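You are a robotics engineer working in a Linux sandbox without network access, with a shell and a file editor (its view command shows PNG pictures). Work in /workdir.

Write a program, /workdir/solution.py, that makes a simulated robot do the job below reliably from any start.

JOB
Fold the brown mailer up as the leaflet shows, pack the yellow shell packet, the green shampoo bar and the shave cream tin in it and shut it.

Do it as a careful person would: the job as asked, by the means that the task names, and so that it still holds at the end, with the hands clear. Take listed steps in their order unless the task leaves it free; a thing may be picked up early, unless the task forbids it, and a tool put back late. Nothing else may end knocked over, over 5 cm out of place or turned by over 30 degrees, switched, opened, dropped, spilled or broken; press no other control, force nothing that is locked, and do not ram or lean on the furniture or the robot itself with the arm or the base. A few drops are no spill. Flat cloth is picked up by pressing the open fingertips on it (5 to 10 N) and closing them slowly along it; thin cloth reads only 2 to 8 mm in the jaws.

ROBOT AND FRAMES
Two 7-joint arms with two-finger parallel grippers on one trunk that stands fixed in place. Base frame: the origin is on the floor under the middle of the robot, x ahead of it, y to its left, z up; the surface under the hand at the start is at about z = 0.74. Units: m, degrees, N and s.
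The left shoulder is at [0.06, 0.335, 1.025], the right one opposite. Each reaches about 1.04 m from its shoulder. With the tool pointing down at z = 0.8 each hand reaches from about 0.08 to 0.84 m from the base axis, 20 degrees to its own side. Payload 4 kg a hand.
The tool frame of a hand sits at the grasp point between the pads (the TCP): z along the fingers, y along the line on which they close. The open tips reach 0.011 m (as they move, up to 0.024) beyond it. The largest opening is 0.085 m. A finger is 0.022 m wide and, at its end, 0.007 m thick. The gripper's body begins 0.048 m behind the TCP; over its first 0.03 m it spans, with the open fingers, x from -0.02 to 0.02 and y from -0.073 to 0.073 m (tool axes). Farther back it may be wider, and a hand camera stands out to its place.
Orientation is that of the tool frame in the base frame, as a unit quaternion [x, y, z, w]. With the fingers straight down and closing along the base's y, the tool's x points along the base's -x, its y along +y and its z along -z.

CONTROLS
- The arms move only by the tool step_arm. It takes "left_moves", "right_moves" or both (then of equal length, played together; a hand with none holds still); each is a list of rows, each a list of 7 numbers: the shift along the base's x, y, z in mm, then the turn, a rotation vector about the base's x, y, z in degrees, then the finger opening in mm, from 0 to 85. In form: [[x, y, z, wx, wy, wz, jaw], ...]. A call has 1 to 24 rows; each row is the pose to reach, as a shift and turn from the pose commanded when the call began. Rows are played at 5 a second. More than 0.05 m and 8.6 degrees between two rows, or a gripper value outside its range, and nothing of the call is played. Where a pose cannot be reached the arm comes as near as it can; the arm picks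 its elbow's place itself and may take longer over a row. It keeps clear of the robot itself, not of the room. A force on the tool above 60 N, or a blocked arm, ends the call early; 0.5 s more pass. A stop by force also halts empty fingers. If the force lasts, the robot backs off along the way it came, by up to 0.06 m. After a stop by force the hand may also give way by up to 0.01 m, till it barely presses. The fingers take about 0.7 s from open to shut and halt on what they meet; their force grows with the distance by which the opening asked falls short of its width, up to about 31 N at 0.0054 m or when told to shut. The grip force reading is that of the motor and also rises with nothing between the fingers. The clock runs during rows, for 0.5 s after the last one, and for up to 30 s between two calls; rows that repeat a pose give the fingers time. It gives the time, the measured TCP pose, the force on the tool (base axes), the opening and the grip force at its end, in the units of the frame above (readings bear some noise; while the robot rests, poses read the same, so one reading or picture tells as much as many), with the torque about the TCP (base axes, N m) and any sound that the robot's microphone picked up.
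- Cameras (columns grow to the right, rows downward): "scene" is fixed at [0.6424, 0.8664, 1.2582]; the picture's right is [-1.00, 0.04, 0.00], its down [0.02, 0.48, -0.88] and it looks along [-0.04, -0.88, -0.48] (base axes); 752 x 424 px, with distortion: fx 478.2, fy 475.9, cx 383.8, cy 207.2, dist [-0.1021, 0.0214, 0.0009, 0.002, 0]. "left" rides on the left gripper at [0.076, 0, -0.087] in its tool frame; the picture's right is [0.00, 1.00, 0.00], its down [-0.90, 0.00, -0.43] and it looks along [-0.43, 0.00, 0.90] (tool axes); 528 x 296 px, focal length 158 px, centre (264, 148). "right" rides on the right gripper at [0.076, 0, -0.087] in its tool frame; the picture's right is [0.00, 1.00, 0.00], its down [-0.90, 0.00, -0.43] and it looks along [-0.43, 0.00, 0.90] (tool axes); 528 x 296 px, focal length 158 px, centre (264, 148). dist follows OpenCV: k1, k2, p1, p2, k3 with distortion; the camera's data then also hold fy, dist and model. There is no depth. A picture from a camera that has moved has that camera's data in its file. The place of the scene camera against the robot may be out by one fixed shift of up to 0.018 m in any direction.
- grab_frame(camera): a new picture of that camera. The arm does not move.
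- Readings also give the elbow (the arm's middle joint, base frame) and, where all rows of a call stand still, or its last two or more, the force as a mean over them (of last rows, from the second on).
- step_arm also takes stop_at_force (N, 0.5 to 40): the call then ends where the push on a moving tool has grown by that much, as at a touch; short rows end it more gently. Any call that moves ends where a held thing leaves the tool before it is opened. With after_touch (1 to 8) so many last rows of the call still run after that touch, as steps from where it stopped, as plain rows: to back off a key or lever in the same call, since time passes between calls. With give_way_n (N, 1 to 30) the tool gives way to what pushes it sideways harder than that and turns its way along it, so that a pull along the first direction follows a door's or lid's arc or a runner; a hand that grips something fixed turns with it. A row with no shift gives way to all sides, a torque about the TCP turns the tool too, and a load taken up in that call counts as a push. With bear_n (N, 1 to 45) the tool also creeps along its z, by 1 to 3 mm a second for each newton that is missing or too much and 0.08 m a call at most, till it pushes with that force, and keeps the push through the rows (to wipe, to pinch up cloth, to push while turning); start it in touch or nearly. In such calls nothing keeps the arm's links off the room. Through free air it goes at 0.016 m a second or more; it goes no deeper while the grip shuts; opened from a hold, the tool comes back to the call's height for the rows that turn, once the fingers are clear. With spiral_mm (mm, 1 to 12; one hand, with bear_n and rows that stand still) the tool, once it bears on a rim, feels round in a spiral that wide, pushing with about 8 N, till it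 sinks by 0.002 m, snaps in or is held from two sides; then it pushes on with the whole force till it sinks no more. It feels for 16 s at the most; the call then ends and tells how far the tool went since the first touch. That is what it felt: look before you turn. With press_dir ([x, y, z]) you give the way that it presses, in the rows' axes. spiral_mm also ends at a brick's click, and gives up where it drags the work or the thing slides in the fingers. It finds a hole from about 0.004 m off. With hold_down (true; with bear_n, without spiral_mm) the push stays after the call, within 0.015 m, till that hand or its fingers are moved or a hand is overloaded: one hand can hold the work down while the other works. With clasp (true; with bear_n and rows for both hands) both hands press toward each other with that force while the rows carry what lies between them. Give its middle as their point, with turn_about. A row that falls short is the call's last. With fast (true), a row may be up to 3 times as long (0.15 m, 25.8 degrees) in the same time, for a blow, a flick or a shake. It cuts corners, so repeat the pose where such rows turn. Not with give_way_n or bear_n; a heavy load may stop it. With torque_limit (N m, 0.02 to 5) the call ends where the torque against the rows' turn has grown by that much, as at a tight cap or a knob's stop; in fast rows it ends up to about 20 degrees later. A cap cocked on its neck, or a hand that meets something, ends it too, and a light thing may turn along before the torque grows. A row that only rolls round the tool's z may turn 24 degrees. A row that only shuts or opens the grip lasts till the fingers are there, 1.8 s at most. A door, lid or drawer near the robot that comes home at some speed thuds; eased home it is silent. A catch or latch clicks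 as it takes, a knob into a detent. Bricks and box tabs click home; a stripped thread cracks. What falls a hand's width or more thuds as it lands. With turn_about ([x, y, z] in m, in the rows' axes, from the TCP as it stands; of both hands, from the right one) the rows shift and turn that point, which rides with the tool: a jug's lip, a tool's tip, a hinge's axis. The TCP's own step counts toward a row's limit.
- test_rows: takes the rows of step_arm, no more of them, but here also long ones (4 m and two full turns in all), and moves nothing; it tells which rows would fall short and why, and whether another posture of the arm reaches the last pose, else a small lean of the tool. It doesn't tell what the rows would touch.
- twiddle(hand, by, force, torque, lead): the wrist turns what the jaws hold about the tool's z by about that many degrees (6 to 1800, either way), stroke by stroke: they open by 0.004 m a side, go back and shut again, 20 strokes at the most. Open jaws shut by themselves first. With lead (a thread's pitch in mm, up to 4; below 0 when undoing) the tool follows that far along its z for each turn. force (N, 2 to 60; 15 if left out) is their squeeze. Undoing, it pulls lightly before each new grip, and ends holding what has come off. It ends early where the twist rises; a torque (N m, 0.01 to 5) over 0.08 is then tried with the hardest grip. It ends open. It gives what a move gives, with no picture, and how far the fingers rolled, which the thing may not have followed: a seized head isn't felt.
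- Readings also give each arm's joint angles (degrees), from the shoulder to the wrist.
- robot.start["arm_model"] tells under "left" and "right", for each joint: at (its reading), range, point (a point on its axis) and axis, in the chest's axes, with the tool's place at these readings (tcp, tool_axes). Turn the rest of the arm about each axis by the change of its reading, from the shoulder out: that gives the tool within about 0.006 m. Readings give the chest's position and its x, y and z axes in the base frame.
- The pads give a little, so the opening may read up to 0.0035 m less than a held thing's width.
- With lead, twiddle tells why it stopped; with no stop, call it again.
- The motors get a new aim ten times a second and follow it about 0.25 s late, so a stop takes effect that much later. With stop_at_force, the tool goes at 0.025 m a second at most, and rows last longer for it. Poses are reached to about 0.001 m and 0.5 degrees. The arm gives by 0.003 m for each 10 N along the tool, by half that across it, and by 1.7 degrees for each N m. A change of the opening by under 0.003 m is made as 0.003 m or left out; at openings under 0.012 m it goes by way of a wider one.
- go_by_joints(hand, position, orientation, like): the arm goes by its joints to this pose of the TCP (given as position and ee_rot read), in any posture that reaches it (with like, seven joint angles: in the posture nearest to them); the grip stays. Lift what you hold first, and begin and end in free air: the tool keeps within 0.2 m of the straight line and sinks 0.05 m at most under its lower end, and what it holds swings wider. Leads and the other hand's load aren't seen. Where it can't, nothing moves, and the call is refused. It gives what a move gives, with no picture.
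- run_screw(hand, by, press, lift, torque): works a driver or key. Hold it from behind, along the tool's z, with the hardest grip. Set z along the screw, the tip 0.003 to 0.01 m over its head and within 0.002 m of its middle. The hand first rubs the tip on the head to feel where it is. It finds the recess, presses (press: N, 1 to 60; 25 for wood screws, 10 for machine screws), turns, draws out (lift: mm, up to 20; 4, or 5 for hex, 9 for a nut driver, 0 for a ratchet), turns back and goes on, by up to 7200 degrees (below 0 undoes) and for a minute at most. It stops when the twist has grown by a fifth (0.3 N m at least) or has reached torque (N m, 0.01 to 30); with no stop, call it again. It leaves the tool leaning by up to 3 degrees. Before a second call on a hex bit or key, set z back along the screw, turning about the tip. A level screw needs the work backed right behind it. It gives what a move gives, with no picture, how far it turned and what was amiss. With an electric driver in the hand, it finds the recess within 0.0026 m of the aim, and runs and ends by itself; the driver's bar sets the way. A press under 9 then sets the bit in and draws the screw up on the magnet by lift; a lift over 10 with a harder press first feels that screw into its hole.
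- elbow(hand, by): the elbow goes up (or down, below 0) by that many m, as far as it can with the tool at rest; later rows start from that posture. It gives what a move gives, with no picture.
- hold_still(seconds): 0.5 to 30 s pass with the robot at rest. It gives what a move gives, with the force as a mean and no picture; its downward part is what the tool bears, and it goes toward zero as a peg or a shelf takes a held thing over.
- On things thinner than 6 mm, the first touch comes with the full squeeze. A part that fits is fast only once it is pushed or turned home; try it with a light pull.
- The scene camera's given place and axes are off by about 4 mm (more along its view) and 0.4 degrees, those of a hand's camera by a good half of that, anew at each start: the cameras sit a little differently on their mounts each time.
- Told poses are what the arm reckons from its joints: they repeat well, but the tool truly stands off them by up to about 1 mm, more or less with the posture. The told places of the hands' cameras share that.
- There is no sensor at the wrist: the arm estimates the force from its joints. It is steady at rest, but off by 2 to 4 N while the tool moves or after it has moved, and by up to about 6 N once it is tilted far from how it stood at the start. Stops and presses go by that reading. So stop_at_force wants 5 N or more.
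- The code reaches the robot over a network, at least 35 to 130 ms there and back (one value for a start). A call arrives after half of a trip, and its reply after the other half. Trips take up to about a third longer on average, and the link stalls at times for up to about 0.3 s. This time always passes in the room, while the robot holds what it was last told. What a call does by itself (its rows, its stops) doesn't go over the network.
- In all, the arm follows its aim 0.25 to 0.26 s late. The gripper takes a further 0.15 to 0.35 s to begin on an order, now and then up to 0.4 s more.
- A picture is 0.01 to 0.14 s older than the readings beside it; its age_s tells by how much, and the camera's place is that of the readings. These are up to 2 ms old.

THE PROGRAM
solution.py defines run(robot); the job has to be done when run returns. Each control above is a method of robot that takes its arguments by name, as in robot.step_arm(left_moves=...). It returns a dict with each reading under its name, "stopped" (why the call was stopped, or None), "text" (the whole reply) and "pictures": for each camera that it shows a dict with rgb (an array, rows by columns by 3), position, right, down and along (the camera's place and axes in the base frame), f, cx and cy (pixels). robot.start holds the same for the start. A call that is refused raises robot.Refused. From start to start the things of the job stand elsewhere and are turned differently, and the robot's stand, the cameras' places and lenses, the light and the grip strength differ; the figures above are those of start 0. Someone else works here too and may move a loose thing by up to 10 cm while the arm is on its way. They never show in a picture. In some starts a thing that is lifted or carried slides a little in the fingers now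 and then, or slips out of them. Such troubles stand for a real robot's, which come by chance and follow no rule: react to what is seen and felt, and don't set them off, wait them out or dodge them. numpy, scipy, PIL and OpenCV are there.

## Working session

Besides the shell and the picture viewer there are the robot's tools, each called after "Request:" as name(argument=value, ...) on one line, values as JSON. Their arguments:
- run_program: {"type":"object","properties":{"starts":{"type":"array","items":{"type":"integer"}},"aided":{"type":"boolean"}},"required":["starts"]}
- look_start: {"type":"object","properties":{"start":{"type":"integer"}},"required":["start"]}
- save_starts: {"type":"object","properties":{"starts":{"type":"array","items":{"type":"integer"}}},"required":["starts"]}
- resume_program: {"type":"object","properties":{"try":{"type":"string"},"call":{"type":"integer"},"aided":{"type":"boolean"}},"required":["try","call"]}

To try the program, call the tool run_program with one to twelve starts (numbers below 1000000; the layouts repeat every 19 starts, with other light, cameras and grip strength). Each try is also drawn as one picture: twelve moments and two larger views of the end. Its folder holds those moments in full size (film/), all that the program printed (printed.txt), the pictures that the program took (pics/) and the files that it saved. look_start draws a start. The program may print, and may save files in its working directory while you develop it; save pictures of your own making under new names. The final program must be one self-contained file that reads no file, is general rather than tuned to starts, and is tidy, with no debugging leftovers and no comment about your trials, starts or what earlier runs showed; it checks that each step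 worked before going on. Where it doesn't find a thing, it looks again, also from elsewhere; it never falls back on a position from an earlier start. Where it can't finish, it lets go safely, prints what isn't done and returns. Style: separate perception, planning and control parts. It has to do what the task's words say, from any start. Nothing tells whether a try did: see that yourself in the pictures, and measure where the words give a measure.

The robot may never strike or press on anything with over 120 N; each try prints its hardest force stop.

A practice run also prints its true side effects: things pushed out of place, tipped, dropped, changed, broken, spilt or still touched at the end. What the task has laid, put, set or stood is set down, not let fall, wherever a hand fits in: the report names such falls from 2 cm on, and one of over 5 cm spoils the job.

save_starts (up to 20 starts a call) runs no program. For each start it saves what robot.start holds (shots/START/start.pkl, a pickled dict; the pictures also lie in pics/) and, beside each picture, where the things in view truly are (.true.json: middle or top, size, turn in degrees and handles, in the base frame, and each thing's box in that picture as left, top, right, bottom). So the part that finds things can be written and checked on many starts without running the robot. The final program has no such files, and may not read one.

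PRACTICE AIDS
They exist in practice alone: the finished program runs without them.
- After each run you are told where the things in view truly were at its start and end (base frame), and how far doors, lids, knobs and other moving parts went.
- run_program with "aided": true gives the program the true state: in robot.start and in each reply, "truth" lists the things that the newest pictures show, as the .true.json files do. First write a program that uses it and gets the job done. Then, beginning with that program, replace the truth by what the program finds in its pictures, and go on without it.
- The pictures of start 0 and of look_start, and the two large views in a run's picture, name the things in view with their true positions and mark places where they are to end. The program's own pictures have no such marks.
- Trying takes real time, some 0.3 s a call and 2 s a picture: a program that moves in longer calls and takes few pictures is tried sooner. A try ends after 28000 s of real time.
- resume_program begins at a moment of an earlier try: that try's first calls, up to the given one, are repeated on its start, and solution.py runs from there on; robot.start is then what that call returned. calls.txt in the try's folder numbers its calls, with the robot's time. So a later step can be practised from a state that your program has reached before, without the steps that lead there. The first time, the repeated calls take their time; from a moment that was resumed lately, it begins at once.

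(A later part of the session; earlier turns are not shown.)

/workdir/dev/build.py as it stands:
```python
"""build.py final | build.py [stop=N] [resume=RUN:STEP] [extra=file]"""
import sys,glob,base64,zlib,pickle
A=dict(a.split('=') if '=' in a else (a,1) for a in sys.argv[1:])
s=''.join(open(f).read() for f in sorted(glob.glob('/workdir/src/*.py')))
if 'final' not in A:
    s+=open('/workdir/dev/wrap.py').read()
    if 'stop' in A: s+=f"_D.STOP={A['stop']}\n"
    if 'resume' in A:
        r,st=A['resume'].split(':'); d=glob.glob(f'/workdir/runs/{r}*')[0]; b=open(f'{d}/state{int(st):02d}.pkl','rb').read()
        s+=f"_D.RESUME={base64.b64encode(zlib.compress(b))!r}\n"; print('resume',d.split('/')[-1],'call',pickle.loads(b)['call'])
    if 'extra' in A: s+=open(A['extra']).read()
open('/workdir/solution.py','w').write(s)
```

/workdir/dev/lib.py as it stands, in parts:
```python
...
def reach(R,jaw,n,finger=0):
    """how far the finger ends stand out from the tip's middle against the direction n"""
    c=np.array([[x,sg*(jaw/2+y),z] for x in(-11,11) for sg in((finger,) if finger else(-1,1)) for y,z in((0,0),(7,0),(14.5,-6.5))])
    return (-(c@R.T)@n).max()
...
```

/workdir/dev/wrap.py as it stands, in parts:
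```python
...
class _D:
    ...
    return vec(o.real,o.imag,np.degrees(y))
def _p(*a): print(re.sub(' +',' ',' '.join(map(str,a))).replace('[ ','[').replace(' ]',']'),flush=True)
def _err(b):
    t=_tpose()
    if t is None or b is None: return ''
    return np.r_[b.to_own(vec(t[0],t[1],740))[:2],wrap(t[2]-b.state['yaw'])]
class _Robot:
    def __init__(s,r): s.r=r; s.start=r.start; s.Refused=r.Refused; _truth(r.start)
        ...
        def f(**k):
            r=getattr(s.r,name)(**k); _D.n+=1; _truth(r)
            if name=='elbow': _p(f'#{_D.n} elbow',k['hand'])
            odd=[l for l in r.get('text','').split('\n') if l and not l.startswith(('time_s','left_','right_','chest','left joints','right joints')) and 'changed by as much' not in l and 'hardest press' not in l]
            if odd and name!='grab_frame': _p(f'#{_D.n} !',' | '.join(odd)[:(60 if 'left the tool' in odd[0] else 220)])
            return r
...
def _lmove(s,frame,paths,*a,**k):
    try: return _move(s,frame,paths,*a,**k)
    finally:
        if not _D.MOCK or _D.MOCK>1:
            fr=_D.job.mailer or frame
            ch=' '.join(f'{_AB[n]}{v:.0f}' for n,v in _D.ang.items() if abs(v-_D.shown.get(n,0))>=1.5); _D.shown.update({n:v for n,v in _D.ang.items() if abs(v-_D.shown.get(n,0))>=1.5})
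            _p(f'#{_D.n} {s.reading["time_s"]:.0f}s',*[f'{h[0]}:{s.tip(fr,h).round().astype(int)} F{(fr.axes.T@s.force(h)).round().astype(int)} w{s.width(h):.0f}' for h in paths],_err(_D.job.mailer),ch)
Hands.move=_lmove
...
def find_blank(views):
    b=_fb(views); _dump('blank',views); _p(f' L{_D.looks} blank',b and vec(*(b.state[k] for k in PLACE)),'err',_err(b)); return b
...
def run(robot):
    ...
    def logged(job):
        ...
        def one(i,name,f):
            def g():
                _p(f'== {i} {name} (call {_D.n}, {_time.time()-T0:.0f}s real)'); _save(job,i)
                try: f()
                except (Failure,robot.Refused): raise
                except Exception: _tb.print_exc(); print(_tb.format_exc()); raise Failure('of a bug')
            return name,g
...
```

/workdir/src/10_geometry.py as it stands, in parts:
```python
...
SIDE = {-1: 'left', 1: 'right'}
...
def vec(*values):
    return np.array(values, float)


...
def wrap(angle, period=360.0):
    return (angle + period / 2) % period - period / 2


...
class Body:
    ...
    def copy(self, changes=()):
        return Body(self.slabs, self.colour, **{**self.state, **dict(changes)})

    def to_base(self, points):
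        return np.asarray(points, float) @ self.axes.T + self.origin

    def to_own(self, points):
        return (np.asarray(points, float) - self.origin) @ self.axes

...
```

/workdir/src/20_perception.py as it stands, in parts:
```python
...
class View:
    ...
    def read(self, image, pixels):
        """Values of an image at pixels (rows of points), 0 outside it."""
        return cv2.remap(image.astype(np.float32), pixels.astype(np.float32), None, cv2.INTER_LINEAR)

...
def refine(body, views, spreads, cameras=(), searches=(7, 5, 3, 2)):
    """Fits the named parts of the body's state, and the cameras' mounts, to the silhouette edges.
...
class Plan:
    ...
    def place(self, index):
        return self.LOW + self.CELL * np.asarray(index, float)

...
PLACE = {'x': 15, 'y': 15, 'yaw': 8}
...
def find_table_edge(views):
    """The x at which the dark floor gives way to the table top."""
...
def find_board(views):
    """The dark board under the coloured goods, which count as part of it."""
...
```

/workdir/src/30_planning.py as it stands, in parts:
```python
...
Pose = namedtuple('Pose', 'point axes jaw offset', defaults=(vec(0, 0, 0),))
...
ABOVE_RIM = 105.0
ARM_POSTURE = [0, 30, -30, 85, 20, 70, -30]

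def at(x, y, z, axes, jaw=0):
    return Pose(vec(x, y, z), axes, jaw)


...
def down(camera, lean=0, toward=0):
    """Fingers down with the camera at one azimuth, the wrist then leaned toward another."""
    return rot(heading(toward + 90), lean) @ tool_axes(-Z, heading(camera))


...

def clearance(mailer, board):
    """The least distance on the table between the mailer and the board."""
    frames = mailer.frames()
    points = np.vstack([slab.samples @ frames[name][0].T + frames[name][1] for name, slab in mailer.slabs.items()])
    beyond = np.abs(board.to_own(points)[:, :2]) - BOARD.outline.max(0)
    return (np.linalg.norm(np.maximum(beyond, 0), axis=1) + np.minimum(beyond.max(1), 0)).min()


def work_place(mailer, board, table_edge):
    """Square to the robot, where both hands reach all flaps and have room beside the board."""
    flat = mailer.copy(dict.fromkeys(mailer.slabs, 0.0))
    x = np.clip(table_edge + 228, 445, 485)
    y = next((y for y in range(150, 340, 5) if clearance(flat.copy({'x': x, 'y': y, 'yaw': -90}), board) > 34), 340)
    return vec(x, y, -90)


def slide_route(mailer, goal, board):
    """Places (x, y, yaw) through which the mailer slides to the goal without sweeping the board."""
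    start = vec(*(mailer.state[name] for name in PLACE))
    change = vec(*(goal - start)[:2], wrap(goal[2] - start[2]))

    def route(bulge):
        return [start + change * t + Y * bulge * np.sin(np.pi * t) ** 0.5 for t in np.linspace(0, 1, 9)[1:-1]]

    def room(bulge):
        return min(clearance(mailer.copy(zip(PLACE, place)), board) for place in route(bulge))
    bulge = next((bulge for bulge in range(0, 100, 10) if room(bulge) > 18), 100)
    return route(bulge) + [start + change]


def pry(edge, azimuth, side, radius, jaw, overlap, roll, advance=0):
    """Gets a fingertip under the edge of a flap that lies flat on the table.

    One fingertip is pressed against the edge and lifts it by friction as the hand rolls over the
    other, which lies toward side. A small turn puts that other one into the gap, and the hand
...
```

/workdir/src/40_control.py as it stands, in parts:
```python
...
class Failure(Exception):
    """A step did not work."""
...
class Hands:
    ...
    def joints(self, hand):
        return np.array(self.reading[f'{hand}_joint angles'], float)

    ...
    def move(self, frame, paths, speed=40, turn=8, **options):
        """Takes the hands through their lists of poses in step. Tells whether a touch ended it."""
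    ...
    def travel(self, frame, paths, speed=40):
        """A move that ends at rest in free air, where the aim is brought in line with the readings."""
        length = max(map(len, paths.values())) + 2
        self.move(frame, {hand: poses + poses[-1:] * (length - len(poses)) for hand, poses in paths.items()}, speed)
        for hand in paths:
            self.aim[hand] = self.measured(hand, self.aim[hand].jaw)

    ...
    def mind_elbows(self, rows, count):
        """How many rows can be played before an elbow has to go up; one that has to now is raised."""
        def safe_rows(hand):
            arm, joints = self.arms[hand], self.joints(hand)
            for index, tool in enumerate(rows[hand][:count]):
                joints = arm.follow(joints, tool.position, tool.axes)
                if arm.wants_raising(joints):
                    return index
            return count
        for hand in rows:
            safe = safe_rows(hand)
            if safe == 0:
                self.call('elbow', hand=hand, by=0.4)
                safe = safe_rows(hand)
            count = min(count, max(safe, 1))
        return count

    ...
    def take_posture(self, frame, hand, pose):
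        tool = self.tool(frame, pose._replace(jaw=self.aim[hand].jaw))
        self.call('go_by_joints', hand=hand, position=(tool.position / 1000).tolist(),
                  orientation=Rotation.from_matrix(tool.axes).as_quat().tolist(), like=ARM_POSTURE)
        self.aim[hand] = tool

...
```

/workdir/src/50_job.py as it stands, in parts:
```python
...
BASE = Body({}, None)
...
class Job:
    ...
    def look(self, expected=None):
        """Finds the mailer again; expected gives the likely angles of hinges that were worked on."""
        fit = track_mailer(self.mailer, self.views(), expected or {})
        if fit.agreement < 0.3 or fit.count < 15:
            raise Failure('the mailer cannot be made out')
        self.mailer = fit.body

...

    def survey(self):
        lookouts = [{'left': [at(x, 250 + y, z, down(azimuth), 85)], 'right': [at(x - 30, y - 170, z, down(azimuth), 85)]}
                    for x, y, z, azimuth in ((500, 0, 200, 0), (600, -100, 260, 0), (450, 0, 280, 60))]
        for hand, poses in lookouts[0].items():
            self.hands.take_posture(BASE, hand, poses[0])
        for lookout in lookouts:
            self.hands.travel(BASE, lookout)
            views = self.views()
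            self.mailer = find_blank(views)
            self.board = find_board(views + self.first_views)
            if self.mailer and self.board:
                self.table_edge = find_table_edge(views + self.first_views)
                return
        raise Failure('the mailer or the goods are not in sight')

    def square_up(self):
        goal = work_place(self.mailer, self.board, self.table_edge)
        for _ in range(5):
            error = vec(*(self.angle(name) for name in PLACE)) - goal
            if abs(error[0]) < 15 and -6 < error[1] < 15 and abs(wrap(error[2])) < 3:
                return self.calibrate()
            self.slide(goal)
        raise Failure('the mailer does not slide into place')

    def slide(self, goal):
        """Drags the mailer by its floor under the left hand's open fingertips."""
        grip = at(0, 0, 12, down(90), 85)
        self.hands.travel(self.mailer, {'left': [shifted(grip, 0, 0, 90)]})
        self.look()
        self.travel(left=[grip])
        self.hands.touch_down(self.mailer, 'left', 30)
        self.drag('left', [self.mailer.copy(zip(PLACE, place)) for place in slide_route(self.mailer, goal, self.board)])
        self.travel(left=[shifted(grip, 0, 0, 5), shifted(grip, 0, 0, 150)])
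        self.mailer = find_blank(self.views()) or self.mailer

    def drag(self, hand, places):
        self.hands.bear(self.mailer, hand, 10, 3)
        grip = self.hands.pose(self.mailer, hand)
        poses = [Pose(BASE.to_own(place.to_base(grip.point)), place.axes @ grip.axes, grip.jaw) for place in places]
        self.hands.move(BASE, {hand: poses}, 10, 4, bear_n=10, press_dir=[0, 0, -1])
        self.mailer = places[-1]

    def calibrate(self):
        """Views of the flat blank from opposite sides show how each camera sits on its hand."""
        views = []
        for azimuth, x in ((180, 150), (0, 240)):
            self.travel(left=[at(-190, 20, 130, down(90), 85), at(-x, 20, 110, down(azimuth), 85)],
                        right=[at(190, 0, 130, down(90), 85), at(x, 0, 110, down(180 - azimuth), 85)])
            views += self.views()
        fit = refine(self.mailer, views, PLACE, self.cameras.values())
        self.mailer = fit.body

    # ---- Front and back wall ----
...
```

View /workdir/tmp/a.png

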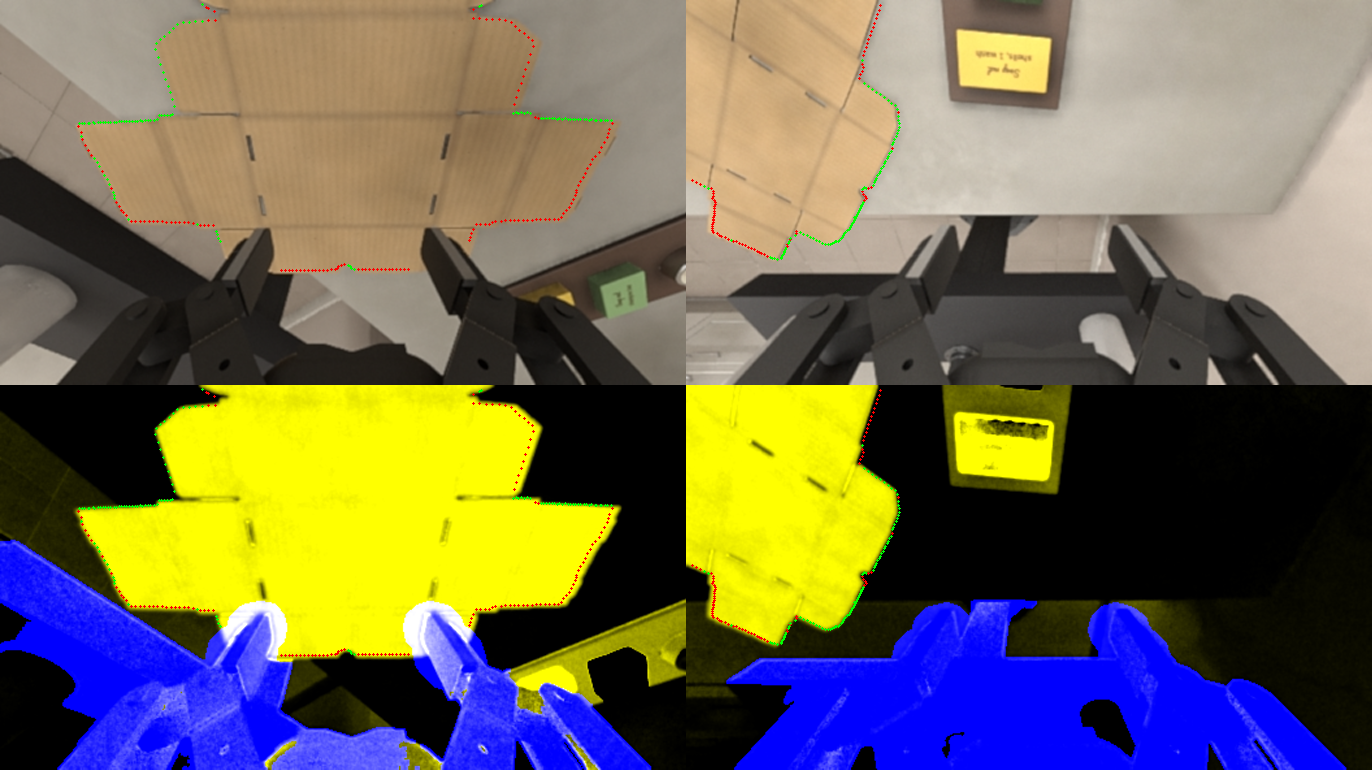

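```bash
cd /workdir; python3 - <<'E'
p='src/30_planning.py'; s=open(p).read()
a=s.index("def work_place"); b=s.index("def slide_route")
s=s[:a]+'''def work_place(mailer, board, table_edge):
    """Square to the robot, where both hands reach all flaps and have room beside the board."""
    flat = mailer.copy(dict.fromkeys(mailer.slabs, 0.0))
    for y in range(150, 340, 5):
        x = max(np.clip(table_edge + 228, 445, 485 - 0.6 * np.clip(y - 240, 0, 60)), table_edge + 105)
        if clearance(flat.copy({'x': x, 'y': y, 'yaw': -90}), board) > 34:
            break
    return vec(x, y, -90)


def slide_grips(places, table_edge):
    """Two spots on the flat blank, far apart, that are on the table and within reach at all places."""
    spots = [vec(sx * x, y, 0) for sx in SIDE for x, y in ((133, 0), (120, 95), (120, -92), (50, 0), (50, -95), (50, 95))]

    def usable(sx):
        tracks = [np.array([place.to_base(spot) for place in places]) for spot in spots]
        reaches = [np.linalg.norm(track[:, :2] - SHOULDER * (1, -sx), axis=1) for track in tracks]
        return [(spot, track) for spot, track, reach in zip(spots, tracks, reaches)
                if track[:, 0].min() > table_edge + 40 and 290 < reach.min() and reach.max() < 700]
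    pairs = [(min(np.linalg.norm(left - right), 260) + 0.3 * (left_track - right_track)[:, 1].min(), left, right)
             for left, left_track in usable(-1) for right, right_track in usable(1)
             if np.linalg.norm(left - right) > 180 and (left_track - right_track)[:, 1].min() > 130]
    return dict(zip(SIDE.values(), max(pairs, key=lambda pair: pair[0])[1:])) if pairs else {'left': vec(0, 20, 0)}


'''+s[b:]
s=s.replace("ARM_POSTURE =","SHOULDER = vec(60, 335)\nARM_POSTURE =")
open(p,'w').write(s)
p='src/40_control.py'; s=open(p).read()
s=s.replace("""                safe = safe_rows(hand)
            count = min(count, max(safe, 1))""","""                safe = safe_rows(hand) or count
            count = min(count, safe)""")
open(p,'w').write(s)
p='src/50_job.py'; s=open(p).read()
a=s.index("    def slide(self, goal):"); b=s.index("    def calibrate")
s=s[:a]+'''    def slide(self, goal):
        """Drags the flat blank under the fingertips of both hands."""
        def route():
            return [self.mailer.copy(zip(PLACE, place)) for place in slide_route(self.mailer, goal, self.board)]

        def over(z):
            return {hand: [Pose(BASE.to_own(self.mailer.to_base(spot + Z * z)), down(0), 0)] for hand, spot in grips.items()}
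        grips = slide_grips([self.mailer] + route(), self.table_edge)
        self.hands.travel(BASE, {hand: [pose] for hand, pose in lookout(0).items() if hand not in grips} | over(110))
        before = self.mailer
        self.look()
        if np.linalg.norm(self.mailer.origin - before.origin) < 20:
            self.hands.travel(BASE, over(8))
            self.drag(grips, route())
            self.hands.travel(BASE, over(140))
            self.look()

    def drag(self, hands, places):
        """The fingertips press lightly on the mailer and take it along through the places."""
        self.hands.move(BASE, {hand: [self.hands.pose(BASE, hand)] * 5 for hand in hands}, bear_n=10)
        paths = {}
        for hand in hands:
            spot, here = self.hands.pose(self.mailer, hand).point, self.hands.pose(BASE, hand)
            paths[hand] = [here._replace(point=BASE.to_own(place.to_base(spot))) for place in places]
        self.hands.move(BASE, paths, 10, bear_n=10)
        self.mailer = places[-1]

'''+s[b:]
s=s.replace("self.drag('left', [self","self.drag(['left'], [self")
a=s.index("    def survey(self):"); b=s.index("    def square_up")
s=s[:a]+'''    def survey(self):
        for hand, pose in lookout(0).items():
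            self.hands.take_posture(BASE, hand, pose)
        for attempt in range(3):
            self.hands.travel(BASE, {hand: [pose] for hand, pose in lookout(attempt).items()})
            views = self.views()
            self.mailer = find_blank(views)
            views += self.first_views
            if self.mailer:
                self.mailer = refine(self.mailer, views, PLACE, self.cameras.values()).body
                self.board, self.table_edge = find_board(views), find_table_edge(views)
                if self.board:
                    return
        raise Failure('the mailer or the goods are not in sight')

'''+s[b:]
open(p,'w').write(s)
p='src/30_planning.py'; s=open(p).read()
s=s.replace("def clearance(",'''def lookout(index):
    """Poses in the base frame from which the two cameras survey the table."""
    x, y, z, azimuth = ((500, 0, 200, 0), (600, -100, 260, 0), (450, 0, 280, 60))[index]
    return {'left': at(x, y + 250, z, down(azimuth), 85), 'right': at(x - 30, y - 170, z, down(azimuth), 85)}


def clearance(''')
open(p,'w').write(s)
p='dev/wrap.py'; s=open(p).read()
s=s.replace("""def _p(*a): print(re.sub(' +',' ',' '.join(map(str,a))).replace('[ ','[').replace(' ]',']'),flush=True)""","""def _p(*a):
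    t=re.sub(' +',' ',' '.join(map(str,a))).replace('[ ','[').replace(' ]',']')
    if _D.MOCK: print(t)
    else:
        with open('log.txt','a') as f: f.write(t+'\\n')""").replace("_tb.print_exc(); print(_tb.format_exc()); raise","_p(_tb.format_exc()); raise")
s=s.replace("                except (Failure,robot.Refused): raise","                except (Failure,robot.Refused) as e: _p('FAIL',e); raise")
s=s.replace("""for h in paths],_err""","""+(f' q{s.joints(h)[5]:.0f}' if abs(s.joints(h)[5])<15 else '') for h in paths],_err""")
open(p,'w').write(s)
E
python3 dev/build.py; (python3 dev/mock2.py 10 17 7 9 2>&1 | cut -c1-500 > /tmp/m1 &  python3 dev/mock2.py 5 16 18 13 2>&1 | cut -c1-500 >/tmp/m2; wait); cat /tmp/m1 /tmp/m2 | sed -E "s/ \| [0-9]+ \([0-9.]+, '(backbox|coup.)', '(backbox|coup.)', [0-9]+\)//g"
```

```text
START 10 [449.  212.2] t=482 calls=233 {'elbow_y': -382} elbows 5 == 5  |== 6 
START 17 [464.  180.3] t=489 calls=234 {'elbow_y': -384} elbows 5 == 5  |== 6 
START 7 [485. 160.] t=470 calls=229 {'elbow_y': -379} elbows 5 == 5  |== 6 
START 9 [485. 160.] t=473 calls=231 {'elbow_y': -384} elbows 6 == 5  |== 6 
START 5 [485. 175.] t=479 calls=229 {'elbow_y': -382} elbows 7 == 5  |== 6 
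START 16 [485. 150.] t=479 calls=232 {'elbow_y': -386} elbows 7 == 5  |== 6 
START 18 [485.  162.2] t=484 calls=232 {'elbow_y': -384} elbows 6 == 4  | goods 82 6.0 backbox yellow |== 5  |== 6 
START 13 [485. 160.] t=470 calls=230 {'elbow_y': -384} elbows 5 == 5  |== 6 
```

```bash
cd /workdir; wc -l src/* dev/*.py; ls runs | tail -10
```

```text
   196 src/10_geometry.py
   353 src/20_perception.py
   337 src/30_planning.py
   258 src/40_control.py
   417 src/50_job.py
   195 dev/base.py
    12 dev/build.py
    20 dev/colstat.py
    25 dev/geo.py
    52 dev/kin.py
    47 dev/lib.py
    25 dev/looks.py
    55 dev/mock.py
    46 dev/mock2.py
    15 dev/mont.py
    98 dev/shape.py
   113 dev/st1.py
    59 dev/st2.py
    23 dev/t_blank.py
    19 dev/t_goods.py
    18 dev/t_lay.py
    10 dev/t_maps.py
    14 dev/topview.py
   110 dev/wrap.py
  2517 total
034_start12
035_start12
036_start12
037_start12
038_start12
039_start12
040_start1
040_start10
040_start3
040_start7
```

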